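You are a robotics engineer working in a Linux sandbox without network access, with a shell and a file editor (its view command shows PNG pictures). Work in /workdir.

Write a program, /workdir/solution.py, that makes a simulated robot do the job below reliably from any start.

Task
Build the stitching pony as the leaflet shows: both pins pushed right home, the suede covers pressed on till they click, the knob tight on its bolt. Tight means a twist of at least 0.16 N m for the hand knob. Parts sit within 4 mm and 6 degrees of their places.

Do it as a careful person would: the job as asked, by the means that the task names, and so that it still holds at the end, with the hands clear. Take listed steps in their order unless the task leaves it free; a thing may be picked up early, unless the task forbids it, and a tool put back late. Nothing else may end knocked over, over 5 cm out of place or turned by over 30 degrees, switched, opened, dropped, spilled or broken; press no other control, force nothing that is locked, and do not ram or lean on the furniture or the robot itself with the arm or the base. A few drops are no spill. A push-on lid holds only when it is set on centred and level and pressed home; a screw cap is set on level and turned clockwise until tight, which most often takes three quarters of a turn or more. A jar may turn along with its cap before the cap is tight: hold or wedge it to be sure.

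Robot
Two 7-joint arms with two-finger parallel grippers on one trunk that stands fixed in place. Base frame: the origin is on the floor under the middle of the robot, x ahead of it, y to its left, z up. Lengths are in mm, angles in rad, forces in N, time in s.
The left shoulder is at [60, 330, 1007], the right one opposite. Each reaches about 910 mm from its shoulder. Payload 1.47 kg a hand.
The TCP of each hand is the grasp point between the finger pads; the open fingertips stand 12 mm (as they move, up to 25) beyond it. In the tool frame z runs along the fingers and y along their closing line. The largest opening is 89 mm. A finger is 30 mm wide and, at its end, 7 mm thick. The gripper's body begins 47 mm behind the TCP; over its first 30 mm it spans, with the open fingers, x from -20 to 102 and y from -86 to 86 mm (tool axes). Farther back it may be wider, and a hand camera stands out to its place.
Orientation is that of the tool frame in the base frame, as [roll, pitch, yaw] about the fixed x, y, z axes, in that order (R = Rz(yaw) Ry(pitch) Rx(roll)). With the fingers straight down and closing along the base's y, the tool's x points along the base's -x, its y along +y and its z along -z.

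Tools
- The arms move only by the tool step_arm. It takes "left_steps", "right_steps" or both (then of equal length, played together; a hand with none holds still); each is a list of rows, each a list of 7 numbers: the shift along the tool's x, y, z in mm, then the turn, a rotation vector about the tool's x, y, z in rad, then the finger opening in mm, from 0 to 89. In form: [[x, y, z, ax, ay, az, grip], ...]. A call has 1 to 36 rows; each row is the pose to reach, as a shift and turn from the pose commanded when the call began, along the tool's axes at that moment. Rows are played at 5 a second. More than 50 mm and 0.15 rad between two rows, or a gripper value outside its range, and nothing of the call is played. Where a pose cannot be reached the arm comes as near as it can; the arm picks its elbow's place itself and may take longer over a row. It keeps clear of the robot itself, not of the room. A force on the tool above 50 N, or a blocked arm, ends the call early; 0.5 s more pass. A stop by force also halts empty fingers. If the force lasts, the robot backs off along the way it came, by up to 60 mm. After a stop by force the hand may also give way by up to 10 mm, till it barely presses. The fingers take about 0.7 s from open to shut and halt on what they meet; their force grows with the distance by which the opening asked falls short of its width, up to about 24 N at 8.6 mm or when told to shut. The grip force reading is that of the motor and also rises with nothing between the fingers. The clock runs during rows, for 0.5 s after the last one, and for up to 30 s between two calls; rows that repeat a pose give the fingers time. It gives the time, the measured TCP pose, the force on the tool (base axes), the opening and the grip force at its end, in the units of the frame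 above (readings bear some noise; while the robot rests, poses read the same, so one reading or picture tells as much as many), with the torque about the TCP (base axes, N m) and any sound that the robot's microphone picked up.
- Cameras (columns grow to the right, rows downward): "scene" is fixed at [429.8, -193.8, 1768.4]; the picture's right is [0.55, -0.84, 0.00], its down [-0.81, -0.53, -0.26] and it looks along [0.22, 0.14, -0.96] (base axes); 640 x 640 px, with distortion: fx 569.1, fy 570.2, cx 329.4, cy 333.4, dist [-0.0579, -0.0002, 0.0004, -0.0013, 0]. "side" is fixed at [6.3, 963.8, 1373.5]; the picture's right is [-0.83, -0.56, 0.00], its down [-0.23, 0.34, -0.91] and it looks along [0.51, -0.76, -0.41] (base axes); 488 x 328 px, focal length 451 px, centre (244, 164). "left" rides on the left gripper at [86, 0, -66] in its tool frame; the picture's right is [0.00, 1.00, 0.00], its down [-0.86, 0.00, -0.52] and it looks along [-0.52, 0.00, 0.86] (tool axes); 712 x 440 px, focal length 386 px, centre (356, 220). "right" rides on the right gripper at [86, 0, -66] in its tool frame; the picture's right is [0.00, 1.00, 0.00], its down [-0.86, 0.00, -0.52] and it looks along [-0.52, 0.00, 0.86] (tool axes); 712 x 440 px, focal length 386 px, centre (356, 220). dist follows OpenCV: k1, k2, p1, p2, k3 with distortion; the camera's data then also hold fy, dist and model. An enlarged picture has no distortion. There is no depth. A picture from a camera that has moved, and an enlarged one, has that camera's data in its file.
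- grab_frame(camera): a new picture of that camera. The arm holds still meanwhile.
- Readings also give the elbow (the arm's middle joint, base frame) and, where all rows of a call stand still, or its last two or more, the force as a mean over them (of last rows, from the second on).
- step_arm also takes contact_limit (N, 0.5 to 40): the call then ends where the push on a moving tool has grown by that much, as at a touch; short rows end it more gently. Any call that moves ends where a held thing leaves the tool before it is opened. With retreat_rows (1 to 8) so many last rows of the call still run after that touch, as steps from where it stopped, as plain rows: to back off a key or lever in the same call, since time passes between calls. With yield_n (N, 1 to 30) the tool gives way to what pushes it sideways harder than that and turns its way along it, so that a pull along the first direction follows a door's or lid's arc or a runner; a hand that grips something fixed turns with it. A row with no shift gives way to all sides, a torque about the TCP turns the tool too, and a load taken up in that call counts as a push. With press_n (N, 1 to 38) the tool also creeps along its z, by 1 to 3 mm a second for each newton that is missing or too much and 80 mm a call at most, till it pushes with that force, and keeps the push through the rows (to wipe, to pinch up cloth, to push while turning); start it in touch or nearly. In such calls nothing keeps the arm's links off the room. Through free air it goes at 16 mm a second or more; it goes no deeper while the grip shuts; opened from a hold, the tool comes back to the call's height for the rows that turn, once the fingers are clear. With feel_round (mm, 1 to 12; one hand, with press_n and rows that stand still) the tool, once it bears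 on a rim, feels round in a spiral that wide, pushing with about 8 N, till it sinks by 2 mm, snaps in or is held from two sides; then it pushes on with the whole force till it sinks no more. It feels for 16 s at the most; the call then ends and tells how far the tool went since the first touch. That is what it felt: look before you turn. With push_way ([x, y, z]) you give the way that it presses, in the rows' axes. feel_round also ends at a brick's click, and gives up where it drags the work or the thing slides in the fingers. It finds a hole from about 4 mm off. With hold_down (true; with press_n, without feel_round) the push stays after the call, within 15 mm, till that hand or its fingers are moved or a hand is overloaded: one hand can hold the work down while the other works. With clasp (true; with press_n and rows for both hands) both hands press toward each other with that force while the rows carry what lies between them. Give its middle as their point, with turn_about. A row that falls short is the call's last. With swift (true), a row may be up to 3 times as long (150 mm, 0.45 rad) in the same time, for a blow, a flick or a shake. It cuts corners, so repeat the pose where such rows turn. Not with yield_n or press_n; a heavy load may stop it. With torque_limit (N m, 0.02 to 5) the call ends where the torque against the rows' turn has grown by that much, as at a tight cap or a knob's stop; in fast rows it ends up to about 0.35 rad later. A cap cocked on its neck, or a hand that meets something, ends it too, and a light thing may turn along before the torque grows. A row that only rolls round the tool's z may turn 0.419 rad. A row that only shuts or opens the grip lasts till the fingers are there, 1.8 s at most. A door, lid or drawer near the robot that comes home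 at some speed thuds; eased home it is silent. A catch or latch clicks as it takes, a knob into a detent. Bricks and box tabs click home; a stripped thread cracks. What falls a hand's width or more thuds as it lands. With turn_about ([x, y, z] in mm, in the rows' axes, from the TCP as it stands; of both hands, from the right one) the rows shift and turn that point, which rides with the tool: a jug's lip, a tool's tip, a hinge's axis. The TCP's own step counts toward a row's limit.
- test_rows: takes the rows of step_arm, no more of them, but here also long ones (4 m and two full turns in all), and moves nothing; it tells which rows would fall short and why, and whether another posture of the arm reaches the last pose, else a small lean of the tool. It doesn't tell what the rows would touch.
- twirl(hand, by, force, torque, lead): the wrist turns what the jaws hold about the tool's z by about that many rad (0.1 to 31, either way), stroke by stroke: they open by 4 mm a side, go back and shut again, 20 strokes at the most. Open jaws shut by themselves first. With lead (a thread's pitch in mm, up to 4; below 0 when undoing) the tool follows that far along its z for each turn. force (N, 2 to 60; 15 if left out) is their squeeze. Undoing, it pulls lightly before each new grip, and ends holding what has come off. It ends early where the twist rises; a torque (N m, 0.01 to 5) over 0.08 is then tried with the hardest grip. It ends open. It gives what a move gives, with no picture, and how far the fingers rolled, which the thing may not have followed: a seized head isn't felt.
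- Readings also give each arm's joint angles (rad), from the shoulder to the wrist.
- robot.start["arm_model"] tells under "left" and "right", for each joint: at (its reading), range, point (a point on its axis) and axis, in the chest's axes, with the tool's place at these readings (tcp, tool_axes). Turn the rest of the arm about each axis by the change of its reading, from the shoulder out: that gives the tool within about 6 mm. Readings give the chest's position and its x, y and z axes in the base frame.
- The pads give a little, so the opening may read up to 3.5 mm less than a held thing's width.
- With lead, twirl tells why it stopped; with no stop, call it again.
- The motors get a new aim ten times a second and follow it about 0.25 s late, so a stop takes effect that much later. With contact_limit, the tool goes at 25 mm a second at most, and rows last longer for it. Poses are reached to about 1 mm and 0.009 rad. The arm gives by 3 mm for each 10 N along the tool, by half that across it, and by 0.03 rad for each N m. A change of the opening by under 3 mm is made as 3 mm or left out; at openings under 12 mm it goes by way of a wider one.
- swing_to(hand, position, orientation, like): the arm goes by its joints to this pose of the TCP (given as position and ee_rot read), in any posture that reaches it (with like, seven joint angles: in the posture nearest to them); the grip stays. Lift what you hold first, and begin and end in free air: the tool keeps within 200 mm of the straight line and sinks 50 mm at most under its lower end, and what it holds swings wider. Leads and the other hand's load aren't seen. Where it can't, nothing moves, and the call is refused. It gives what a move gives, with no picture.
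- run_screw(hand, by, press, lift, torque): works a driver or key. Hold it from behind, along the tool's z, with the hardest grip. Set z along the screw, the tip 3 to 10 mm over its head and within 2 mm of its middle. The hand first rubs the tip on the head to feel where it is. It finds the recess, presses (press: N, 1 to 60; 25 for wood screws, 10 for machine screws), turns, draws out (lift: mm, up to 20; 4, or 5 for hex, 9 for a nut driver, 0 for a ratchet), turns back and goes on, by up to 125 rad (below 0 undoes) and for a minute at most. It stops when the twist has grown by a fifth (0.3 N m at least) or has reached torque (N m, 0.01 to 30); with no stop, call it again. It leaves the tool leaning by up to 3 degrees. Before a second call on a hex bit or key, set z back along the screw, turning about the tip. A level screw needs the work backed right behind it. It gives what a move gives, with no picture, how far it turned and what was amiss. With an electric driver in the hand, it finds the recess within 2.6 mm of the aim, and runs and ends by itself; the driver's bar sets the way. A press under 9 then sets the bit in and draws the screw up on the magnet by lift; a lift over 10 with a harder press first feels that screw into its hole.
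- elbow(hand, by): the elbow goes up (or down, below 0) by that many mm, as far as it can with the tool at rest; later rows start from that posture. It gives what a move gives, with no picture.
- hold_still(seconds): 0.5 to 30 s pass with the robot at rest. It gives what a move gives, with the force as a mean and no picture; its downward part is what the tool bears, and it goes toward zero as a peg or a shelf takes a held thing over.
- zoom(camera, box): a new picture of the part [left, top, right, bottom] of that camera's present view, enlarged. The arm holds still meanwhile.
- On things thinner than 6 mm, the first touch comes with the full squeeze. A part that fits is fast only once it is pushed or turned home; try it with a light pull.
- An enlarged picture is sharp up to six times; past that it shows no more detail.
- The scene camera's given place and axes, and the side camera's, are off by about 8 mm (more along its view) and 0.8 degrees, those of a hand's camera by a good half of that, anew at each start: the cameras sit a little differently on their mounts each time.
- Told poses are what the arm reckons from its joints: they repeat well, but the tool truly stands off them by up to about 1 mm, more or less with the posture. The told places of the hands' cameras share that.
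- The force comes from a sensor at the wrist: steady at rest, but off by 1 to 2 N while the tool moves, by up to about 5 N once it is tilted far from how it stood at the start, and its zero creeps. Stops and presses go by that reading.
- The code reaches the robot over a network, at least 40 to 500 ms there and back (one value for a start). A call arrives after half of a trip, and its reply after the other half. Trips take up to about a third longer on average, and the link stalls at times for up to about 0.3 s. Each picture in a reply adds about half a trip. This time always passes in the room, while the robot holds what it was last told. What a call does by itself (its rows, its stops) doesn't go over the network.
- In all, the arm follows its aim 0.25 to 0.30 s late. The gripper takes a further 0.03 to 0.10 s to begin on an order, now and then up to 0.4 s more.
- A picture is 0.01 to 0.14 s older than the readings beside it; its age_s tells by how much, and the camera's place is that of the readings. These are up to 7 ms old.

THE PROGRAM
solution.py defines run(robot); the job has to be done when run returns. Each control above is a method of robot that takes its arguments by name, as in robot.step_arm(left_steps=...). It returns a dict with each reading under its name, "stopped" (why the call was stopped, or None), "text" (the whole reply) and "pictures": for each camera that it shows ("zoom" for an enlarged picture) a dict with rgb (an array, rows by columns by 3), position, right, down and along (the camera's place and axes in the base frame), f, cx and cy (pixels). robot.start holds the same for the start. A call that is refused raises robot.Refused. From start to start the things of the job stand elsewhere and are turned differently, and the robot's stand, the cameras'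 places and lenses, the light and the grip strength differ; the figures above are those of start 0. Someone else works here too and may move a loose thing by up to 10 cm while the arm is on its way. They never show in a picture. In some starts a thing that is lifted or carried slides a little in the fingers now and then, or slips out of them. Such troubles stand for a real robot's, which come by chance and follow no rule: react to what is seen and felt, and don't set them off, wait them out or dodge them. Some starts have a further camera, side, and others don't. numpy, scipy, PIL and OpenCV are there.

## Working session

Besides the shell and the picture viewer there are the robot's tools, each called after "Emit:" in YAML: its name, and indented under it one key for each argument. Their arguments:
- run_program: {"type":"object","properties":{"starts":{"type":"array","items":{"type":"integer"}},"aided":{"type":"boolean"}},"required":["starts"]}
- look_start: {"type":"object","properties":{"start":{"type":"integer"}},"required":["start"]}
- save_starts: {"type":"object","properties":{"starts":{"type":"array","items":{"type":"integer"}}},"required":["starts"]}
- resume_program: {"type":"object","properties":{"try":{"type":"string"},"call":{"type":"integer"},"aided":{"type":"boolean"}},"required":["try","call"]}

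Start 0 reads:
clock: 0.0
left_position: [418.5, 197.6, 1082.6]
left_ee_rot: [-3.141, 0.0, 3.141]
left_force: [0.0, 0.0, 0.0]
left_moment: [0.0, 0.0, 0.0]
left_width: 88.8
left_finger_force: 0.1
left_joint angles: [0.663, -0.337, -0.253, 2.037, -0.084, 1.433, -2.709]
left_elbow: [28.9, 371.1, 1300.1]
right_position: [436.7, -154.9, 1047.4]
right_ee_rot: [3.141, 0.002, 3.14]
right_force: [0.0, 0.0, 0.0]
right_moment: [0.0, 0.0, 0.0]
right_width: 88.8
right_finger_force: 0.0
right_joint angles: [1.504, -0.389, -0.902, 2.03, -0.309, 1.367, -2.435]
right_elbow: [96.0, -413.0, 1291.0]
chest position: [-0.1, 0.1, 1007.0]
chest axes: [[1.0, 0.0004, 0.0], [-0.0004, 1.0, 0.0], [0.0, 0.0, 1.0]]
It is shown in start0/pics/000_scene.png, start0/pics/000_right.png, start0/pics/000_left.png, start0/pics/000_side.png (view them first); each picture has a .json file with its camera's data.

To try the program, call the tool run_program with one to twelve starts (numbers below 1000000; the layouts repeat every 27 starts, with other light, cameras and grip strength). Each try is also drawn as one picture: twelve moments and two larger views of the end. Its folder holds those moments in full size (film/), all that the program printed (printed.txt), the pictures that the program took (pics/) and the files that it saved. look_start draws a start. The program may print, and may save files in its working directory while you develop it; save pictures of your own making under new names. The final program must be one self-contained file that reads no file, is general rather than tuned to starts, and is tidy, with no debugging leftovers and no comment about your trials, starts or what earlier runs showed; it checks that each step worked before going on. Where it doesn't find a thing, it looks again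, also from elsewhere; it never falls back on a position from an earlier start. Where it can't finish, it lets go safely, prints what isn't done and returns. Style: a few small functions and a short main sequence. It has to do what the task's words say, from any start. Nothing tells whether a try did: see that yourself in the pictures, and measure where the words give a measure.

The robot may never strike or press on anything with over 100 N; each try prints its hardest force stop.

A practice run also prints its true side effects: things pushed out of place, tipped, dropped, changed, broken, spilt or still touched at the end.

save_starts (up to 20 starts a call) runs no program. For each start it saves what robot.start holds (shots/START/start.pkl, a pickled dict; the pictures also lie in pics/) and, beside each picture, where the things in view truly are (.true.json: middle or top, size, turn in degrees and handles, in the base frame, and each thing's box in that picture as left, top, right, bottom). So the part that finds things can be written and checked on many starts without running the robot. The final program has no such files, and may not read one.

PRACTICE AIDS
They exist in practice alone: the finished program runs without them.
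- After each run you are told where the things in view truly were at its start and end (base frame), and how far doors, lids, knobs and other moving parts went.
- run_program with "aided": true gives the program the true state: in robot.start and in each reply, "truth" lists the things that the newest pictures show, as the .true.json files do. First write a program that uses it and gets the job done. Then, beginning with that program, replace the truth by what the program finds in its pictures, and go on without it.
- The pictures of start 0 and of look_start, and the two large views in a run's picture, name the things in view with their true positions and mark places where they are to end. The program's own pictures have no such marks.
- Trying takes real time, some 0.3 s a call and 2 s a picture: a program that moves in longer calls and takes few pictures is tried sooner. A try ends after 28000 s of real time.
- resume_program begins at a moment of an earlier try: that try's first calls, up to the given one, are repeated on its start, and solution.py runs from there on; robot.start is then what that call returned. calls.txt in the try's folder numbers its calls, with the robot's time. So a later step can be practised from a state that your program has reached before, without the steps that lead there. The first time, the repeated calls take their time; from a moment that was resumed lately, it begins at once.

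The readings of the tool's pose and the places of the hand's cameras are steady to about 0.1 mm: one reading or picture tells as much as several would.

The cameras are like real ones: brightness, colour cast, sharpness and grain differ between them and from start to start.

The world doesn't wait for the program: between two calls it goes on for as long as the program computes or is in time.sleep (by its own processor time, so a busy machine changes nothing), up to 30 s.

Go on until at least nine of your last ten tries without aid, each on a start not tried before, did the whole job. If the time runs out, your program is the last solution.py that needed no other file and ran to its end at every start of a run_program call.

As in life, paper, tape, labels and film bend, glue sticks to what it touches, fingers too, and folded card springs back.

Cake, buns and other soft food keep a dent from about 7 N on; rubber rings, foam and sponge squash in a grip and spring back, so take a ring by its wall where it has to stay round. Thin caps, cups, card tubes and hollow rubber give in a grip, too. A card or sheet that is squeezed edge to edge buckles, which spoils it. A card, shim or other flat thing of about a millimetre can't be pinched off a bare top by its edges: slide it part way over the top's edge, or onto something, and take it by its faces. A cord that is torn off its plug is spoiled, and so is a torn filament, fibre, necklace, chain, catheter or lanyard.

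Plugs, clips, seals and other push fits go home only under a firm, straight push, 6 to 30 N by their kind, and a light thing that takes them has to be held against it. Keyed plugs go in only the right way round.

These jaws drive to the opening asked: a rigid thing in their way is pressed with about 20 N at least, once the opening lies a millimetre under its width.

```bash
cd /workdir; ls -laR . | head -50; nproc; free -g; python3 -c "import cv2, scipy, numpy; print(cv2.__version__, scipy.__version__, numpy.__version__)"; cat start0/pics/*.json
```

```text
.:
total 16
drwxr-xr-x  4 agent agent 4096 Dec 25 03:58 .
drwxr-xr-x 22 root  root  4096 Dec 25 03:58 ..
drwxr-xr-x  2 agent agent 4096 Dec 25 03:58 pics
drwxr-xr-x  3 agent agent 4096 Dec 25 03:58 start0

./pics:
total 8
drwxr-xr-x 2 agent agent 4096 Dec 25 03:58 .
drwxr-xr-x 4 agent agent 4096 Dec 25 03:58 ..

./start0:
total 12
drwxr-xr-x 3 agent agent 4096 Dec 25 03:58 .
drwxr-xr-x 4 agent agent 4096 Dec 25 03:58 ..
drwxr-xr-x 2 agent agent 4096 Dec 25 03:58 pics

./start0/pics:
total 1612
drwxr-xr-x 2 agent agent   4096 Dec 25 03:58 .
drwxr-xr-x 3 agent agent   4096 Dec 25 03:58 ..
-rw-r--r-- 1 agent agent    193 Jan  1  1970 000_left.json
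-rw-r--r-- 1 agent agent 398495 Jan  1  1970 000_left.png
-rw-r--r-- 1 agent agent    194 Jan  1  1970 000_right.json
-rw-r--r-- 1 agent agent 423593 Jan  1  1970 000_right.png
-rw-r--r-- 1 agent agent    277 Jan  1  1970 000_scene.json
-rw-r--r-- 1 agent agent 529091 Jan  1  1970 000_scene.png
-rw-r--r-- 1 agent agent    194 Jan  1  1970 000_side.json
-rw-r--r-- 1 agent agent 264181 Jan  1  1970 000_side.png
2
               total        used        free      shared  buff/cache   available
Mem:               3           0           3           0           0           3
Swap:              0           0           0
4.12.0 1.16.1 2.3.5
{"position": [331.5, 197.3, 1149.5], "right": [-0.0008, 1.0, 0.0005], "down": [0.8561, 0.0005, 0.5168], "along": [0.5168, 0.0008, -0.8561], "f": 386.4, "cx": 356.0, "cy": 220.0, "age_s": 0.026}{"position": [350.2, -155.3, 1114.2], "right": [0.0009, 1.0, 0.0004], "down": [0.8548, -0.001, 0.5188], "along": [0.5188, -0.0001, -0.8548], "f": 386.4, "cx": 356.0, "cy": 220.0, "age_s": 0.048}{"position": [429.8, -193.8, 1768.4], "right": [0.5455, -0.8381, 0.0], "down": [-0.8083, -0.5261, -0.2643], "along": [0.2215, 0.1442, -0.9644], "f": 569.1, "cx": 329.4, "cy": 333.4, "fy": 570.2, "dist": [-0.0579, -0.0002, 0.0004, -0.0013, 0], "model": "radial", "age_s": 0.041}{"position": [6.3, 963.8, 1373.5], "right": [-0.8318, -0.555, 0.0], "down": [-0.2296, 0.3442, -0.9104], "along": [0.5053, -0.7573, -0.4137], "f": 450.6, "cx": 244.0, "cy": 164.0, "age_s": 0.044}
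```

View /workdir/start0/pics/000_scene.png

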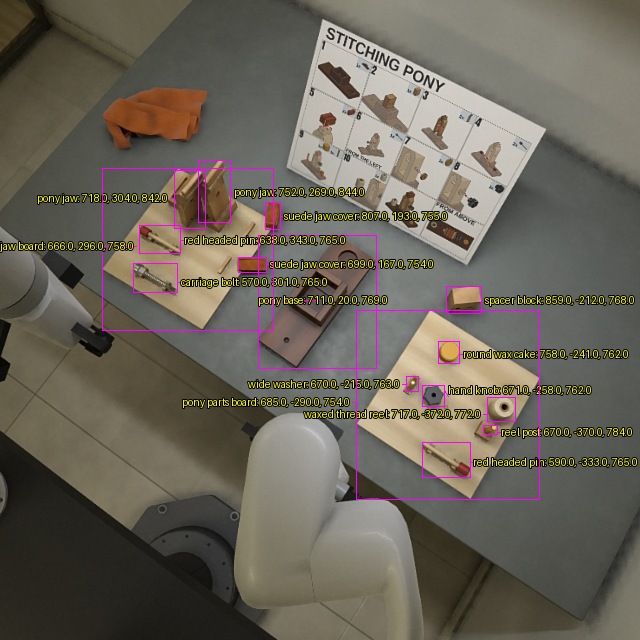

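View /workdir/start0/pics/000_right.png

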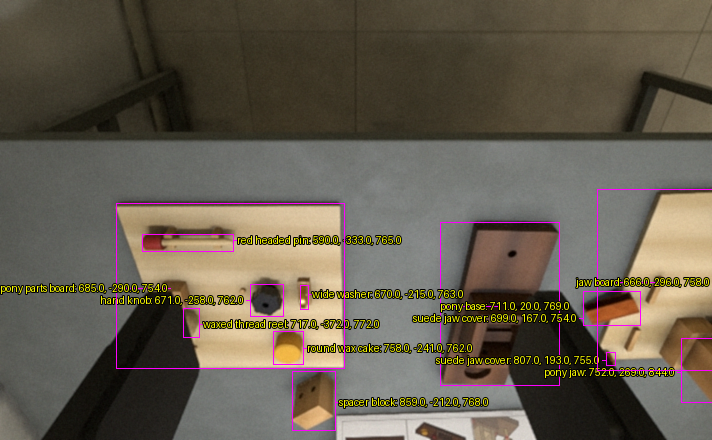

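View /workdir/start0/pics/000_left.png

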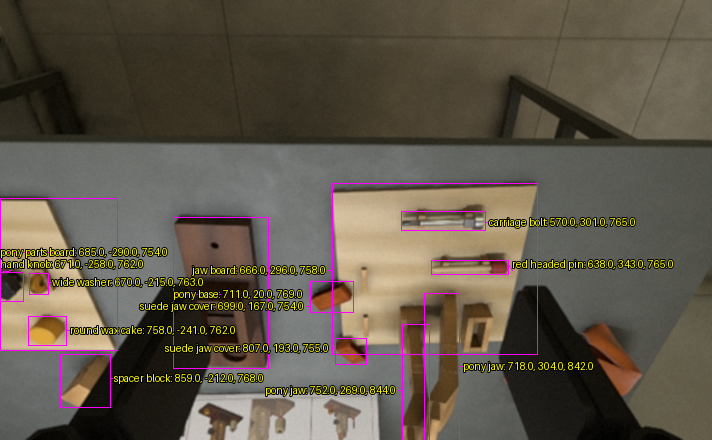

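View /workdir/start0/pics/000_side.png

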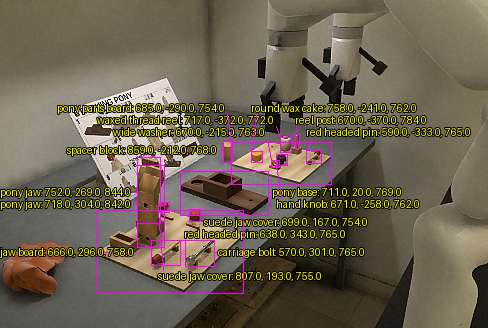

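Emit:
save_starts:
  starts: [0,1,2,3,4,5,6,7,8,9,10,11,12,13,14,15,16,17,18,19]

```text
shots/0: start.pkl, pics/000_scene.true.json, pics/000_right.true.json, pics/000_left.true.json, pics/000_side.true.json
shots/1: start.pkl, pics/000_scene.true.json, pics/000_right.true.json, pics/000_left.true.json, pics/000_side.true.json
shots/2: start.pkl, pics/000_scene.true.json, pics/000_right.true.json, pics/000_left.true.json, pics/000_side.true.json
shots/3: start.pkl, pics/000_scene.true.json, pics/000_right.true.json, pics/000_left.true.json, pics/000_side.true.json
shots/4: start.pkl, pics/000_scene.true.json, pics/000_right.true.json, pics/000_left.true.json, pics/000_side.true.json
shots/5: start.pkl, pics/000_scene.true.json, pics/000_right.true.json, pics/000_left.true.json, pics/000_side.true.json
shots/6: start.pkl, pics/000_scene.true.json, pics/000_right.true.json, pics/000_left.true.json, pics/000_side.true.json
shots/7: start.pkl, pics/000_scene.true.json, pics/000_right.true.json, pics/000_left.true.json, pics/000_side.true.json
shots/8: start.pkl, pics/000_scene.true.json, pics/000_right.true.json, pics/000_left.true.json, pics/000_side.true.json
shots/9: start.pkl, pics/000_scene.true.json, pics/000_right.true.json, pics/000_left.true.json, pics/000_side.true.json
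shots/10: start.pkl, pics/000_scene.true.json, pics/000_right.true.json, pics/000_left.true.json, pics/000_side.true.json
shots/11: start.pkl, pics/000_scene.true.json, pics/000_right.true.json, pics/000_left.true.json, pics/000_side.true.json
shots/12: start.pkl, pics/000_scene.true.json, pics/000_right.true.json, pics/000_left.true.json, pics/000_side.true.json
shots/13: start.pkl, pics/000_scene.true.json, pics/000_right.true.json, pics/000_left.true.json, pics/000_side.true.json
shots/14: start.pkl, pics/000_scene.true.json, pics/000_right.true.json, pics/000_left.true.json, pics/000_side.true.json
shots/15: start.pkl, pics/000_scene.true.json, pics/000_right.true.json, pics/000_left.true.json, pics/000_side.true.json
shots/16: start.pkl, pics/000_scene.true.json, pics/000_right.true.json, pics/000_left.true.json, pics/000_side.true.json
shots/17: start.pkl, pics/000_scene.true.json, pics/000_right.true.json, pics/000_left.true.json, pics/000_side.true.json
shots/18: start.pkl, pics/000_scene.true.json, pics/000_right.true.json, pics/000_left.true.json, pics/000_side.true.json
shots/19: start.pkl, pics/000_scene.true.json, pics/000_right.true.json, pics/000_left.true.json, pics/000_side.true.json
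```

```bash
cd /workdir; cat > solution.py <<'EOF'
def run(robot):
    print(robot.start.keys())
    print(robot.start['text'])
    print([a for a in dir(robot) if not a.startswith('_')])
    r = robot.zoom(camera="scene", box=[280, 10, 550, 280])
    print(r['text'])
    r = robot.zoom(camera="scene", box=[300, 30, 420, 150])
    r = robot.zoom(camera="scene", box=[400, 80, 520, 200])
    r = robot.zoom(camera="scene", box=[280, 110, 400, 230])
    r = robot.zoom(camera="scene", box=[370, 150, 490, 270])
    r = robot.zoom(camera="scene", box=[100, 150, 290, 340])
    r = robot.zoom(camera="scene", box=[240, 225, 390, 375])
    r = robot.zoom(camera="scene", box=[350, 290, 560, 500])
    print(r.keys(), {k:v for k,v in r['pictures']['zoom'].items() if k!='rgb'})
EOF
```

```text
(no output)
```

Emit:
run_program:
  starts: [0]
  aided: true

```text
start 0: the program ran to its end; ended at 1 s after 8 calls; force stops 0; side effects: none; picture: runs/002_start0/film.png
truly, at the start (base frame, mm): pony base middle [711.0, 20.0, 769.0], turned -2.0 degrees; spacer block middle [859.0, -212.0, 768.0], turned 39.0 degrees; pony jaw middle [718.0, 304.0, 842.0], turned -90.0 degrees; red headed pin middle [638.0, 343.0, 765.0], turned -179.0 degrees; pony jaw middle [752.0, 269.0, 844.0], turned -87.0 degrees; red headed pin middle [590.0, -333.0, 765.0], turned 178.0 degrees; carriage bolt middle [570.0, 301.0, 765.0], turned 20.0 degrees; wide washer middle [670.0, -215.0, 763.0], turned -180.0 degrees; reel post middle [670.0, -370.0, 784.0], turned 90.0 degrees; waxed thread reel middle [717.0, -372.0, 772.0], turned -35.0 degrees; round wax cake middle [758.0, -241.0, 762.0], turned -118.0 degrees; suede jaw cover middle [807.0, 193.0, 755.0], turned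 3.0 degrees; suede jaw cover middle [699.0, 167.0, 754.0], turned -87.0 degrees; hand knob middle [671.0, -258.0, 762.0], turned 71.0 degrees; pony parts board middle [685.0, -290.0, 754.0], turned -90.0 degrees; jaw board middle [666.0, 296.0, 758.0], turned -87.0 degrees
truly, at the end (base frame, mm): pony base middle [711.0, 20.0, 769.0], turned -2.0 degrees; spacer block middle [859.0, -212.0, 768.0], turned 39.0 degrees; pony jaw middle [718.0, 304.0, 842.0], turned -90.0 degrees; red headed pin middle [638.0, 343.0, 765.0], turned -179.0 degrees; pony jaw middle [752.0, 269.0, 844.0], turned -87.0 degrees; red headed pin middle [590.0, -333.0, 765.0], turned 178.0 degrees; carriage bolt middle [570.0, 301.0, 765.0], turned 20.0 degrees; wide washer middle [670.0, -215.0, 763.0], turned -180.0 degrees; reel post middle [670.0, -370.0, 784.0], turned 90.0 degrees; waxed thread reel middle [717.0, -372.0, 772.0], turned -35.0 degrees; round wax cake middle [758.0, -241.0, 762.0], turned -118.0 degrees; suede jaw cover middle [807.0, 193.0, 755.0], turned 3.0 degrees; suede jaw cover middle [699.0, 167.0, 754.0], turned -87.0 degrees; hand knob middle [671.0, -258.0, 762.0], turned 71.0 degrees; pony parts board middle [685.0, -290.0, 754.0], turned -90.0 degrees; jaw board middle [666.0, 296.0, 758.0], turned -87.0 degrees
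dict_keys(['stopped', 'text', 'clock', 'left_position', 'left_ee_rot', 'left_force', 'left_moment', 'left_width', 'left_finger_force', 'left_joint angles', 'left_elbow', 'right_position', 'right_ee_rot', 'right_force', 'right_moment', 'right_width', 'right_finger_force', 'right_joint angles', 'right_elbow', 'chest position', 'chest axes', 'truth', 'pictures', 'arm_model'])
clock: 0.0
left_position: [418.5, 197.6, 1082.6]
left_ee_rot: [-3.141, 0.0, 3.141]
left_force: [0.0, 0.0, 0.0]
left_moment: [0.0, 0.0, 0.0]
left_width: 88.8
left_finger_force: 0.1
left_joint angles: [0.663, -0.337, -0.253, 2.037, -0.084, 1.433, -2.709]
left_elbow: [28.9, 371.1, 1300.1]
right_position: [436.7, -154.9, 1047.4]
right_ee_rot: [3.141, 0.002, 3.14]
right_force: [0.0, 0.0, 0.0]
right_moment: [0.0, 0.0, 0.0]
right_width: 88.8
right_finger_force: 0.0
right_joint angles: [1.504, -0.389, -0.902, 2.03, -0.309, 1.367, -2.435]
right_elbow: [96.0, -413.0, 1291.0]
chest position: [-0.1, 0.1, 1007.0]
chest axes: [[1.0, 0.0004, 0.0], [-0.0004, 1.0, 0.0], [0.0, 0.0, 1.0]]
['Refused', 'start']
2.29 times; it has an f, cx and cy of its own
dict_keys(['stopped', 'text', '2.99 times; it has an f, cx and cy of its own', 'truth', 'pictures']) {'position': array([ 429.8, -193.8, 1768.4]), 'right': array([ 0.5455, -0.8381,  0.    ]), 'down': array([-0.8083, -0.5261, -0.2643]), 'along': array([ 0.2215,  0.1442, -0.9644]), 'f': 1702.6, 'cx': -61.7, 'cy': 132.9, 'age_s': 0.043}
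```

```bash
cd /workdir; ls -R runs | head -60; cat runs/002_start0/calls.txt; cat shots/0/pics/000_scene.true.json
```

```text
runs:
002_start0

runs/002_start0:
calls.txt
film
film.png
pics
printed.txt
solution.py

runs/002_start0/film:
00_0s.png
01_0s.png
02_0s.png
03_0s.png
04_0s.png
05_0s.png
06_1s.png
07_1s.png
08_1s.png
09_1s.png
10_1s.png
11_1s.png

runs/002_start0/pics:
000_left.json
000_left.png
000_right.json
000_right.png
000_scene.json
000_scene.png
000_side.json
000_side.png
001_zoom.json
001_zoom.png
002_zoom.json
002_zoom.png
003_zoom.json
003_zoom.png
004_zoom.json
004_zoom.png
005_zoom.json
005_zoom.png
006_zoom.json
006_zoom.png
007_zoom.json
007_zoom.png
008_zoom.json
008_zoom.png
1 0.1 s zoom
2 0.3 s zoom
3 0.5 s zoom
4 0.6 s zoom
5 0.8 s zoom
6 0.9 s zoom
7 1.1 s zoom
8 1.3 s zoom
{"time_s": 0.0, "things": [{"name": "pony base", "centre": [711.0, 20.0, 769.0], "size": [260.0, 90.0, 58.0], "yaw": -2.0, "tilt": 0, "foot_top_z": [740.0, 798.0], "box": [258, 235, 376, 368]}, {"name": "spacer block", "centre": [859.0, -212.0, 768.0], "size": [30.0, 50.0, 56.0], "yaw": 39.0, "tilt": 0, "foot_top_z": [740.0, 796.0], "box": [446, 286, 481, 313]}, {"name": "pony jaw", "centre": [718.0, 304.0, 842.0], "size": [30.0, 50.0, 190.0], "yaw": -90.0, "tilt": 12, "foot_top_z": [746.0, 938.0], "box": [174, 170, 205, 228]}, {"name": "red headed pin", "centre": [638.0, 343.0, 765.0], "size": [18.0, 18.0, 94.0], "yaw": -179.0, "tilt": 90, "foot_top_z": [756.0, 774.0], "box": [139, 225, 180, 253]}, {"name": "pony jaw", "centre": [752.0, 269.0, 844.0], "size": [30.0, 50.0, 190.0], "yaw": -87.0, "tilt": 3, "foot_top_z": [748.0, 939.0], "box": [198, 160, 230, 222]}, {"name": "red headed pin", "centre": [590.0, -333.0, 765.0], "size": [18.0, 18.0, 94.0], "yaw": 178.0, "tilt":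 90, "foot_top_z": [756.0, 774.0], "box": [422, 442, 470, 477]}, {"name": "carriage bolt", "centre": [570.0, 301.0, 765.0], "size": [22.0, 22.0, 96.0], "yaw": 20.0, "tilt": 90, "foot_top_z": [754.0, 776.0], "box": [133, 263, 177, 292]}, {"name": "wide washer", "centre": [670.0, -215.0, 763.0], "size": [27.0, 27.0, 6.0], "yaw": -180.0, "tilt": 90, "foot_top_z": [749.0, 776.0], "box": [406, 376, 418, 391]}, {"name": "reel post", "centre": [670.0, -370.0, 784.0], "size": [10.0, 10.0, 70.0], "yaw": 90.0, "tilt": 0, "foot_top_z": [749.0, 819.0], "box": [483, 425, 497, 434]}, {"name": "waxed thread reel", "centre": [717.0, -372.0, 772.0], "size": [37.0, 37.0, 46.0], "yaw": -35.0, "tilt": 0, "foot_top_z": [749.0, 795.0], "box": [487, 397, 515, 421]}, {"name": "round wax cake", "centre": [758.0, -241.0, 762.0], "size": [36.0, 36.0, 26.0], "yaw": -118.0, "tilt": 0, "foot_top_z": [749.0, 775.0], "box": [438, 341, 459, 363]}, {"name": "suede jaw cover", "centre": [807.0, 193.0, 755.0], "size": [15.0, 55.0, 25.0], "yaw": 3.0, "tilt": 96, "foot_top_z": [740.0, 770.0], "box": [265, 202, 280, 229]}, {"name": "suede jaw cover", "centre": [699.0, 167.0, 754.0], "size": [15.0, 55.0, 25.0], "yaw": -87.0, "tilt": 83, "foot_top_z": [740.0, 768.0], "box": [238, 257, 266, 272]}, {"name": "hand knob", "centre": [671.0, -258.0, 762.0], "size": [36.0, 36.0, 27.0], "yaw": 71.0, "tilt": 0, "foot_top_z": [749.0, 776.0], "box": [422, 385, 444, 406]}, {"name": "pony parts board", "centre": [685.0, -290.0, 754.0], "size": [240.0, 260.0, 29.0], "yaw": -90.0, "tilt": 0, "foot_top_z": [740.0, 769.0], "box": [356, 310, 539, 499]}, {"name": "jaw board", "centre": [666.0, 296.0, 758.0], "size": [240.0, 260.0, 37.0], "yaw": -87.0, "tilt": 0, "foot_top_z": [740.0, 777.0], "box": [102, 168, 273, 330]}]}
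```

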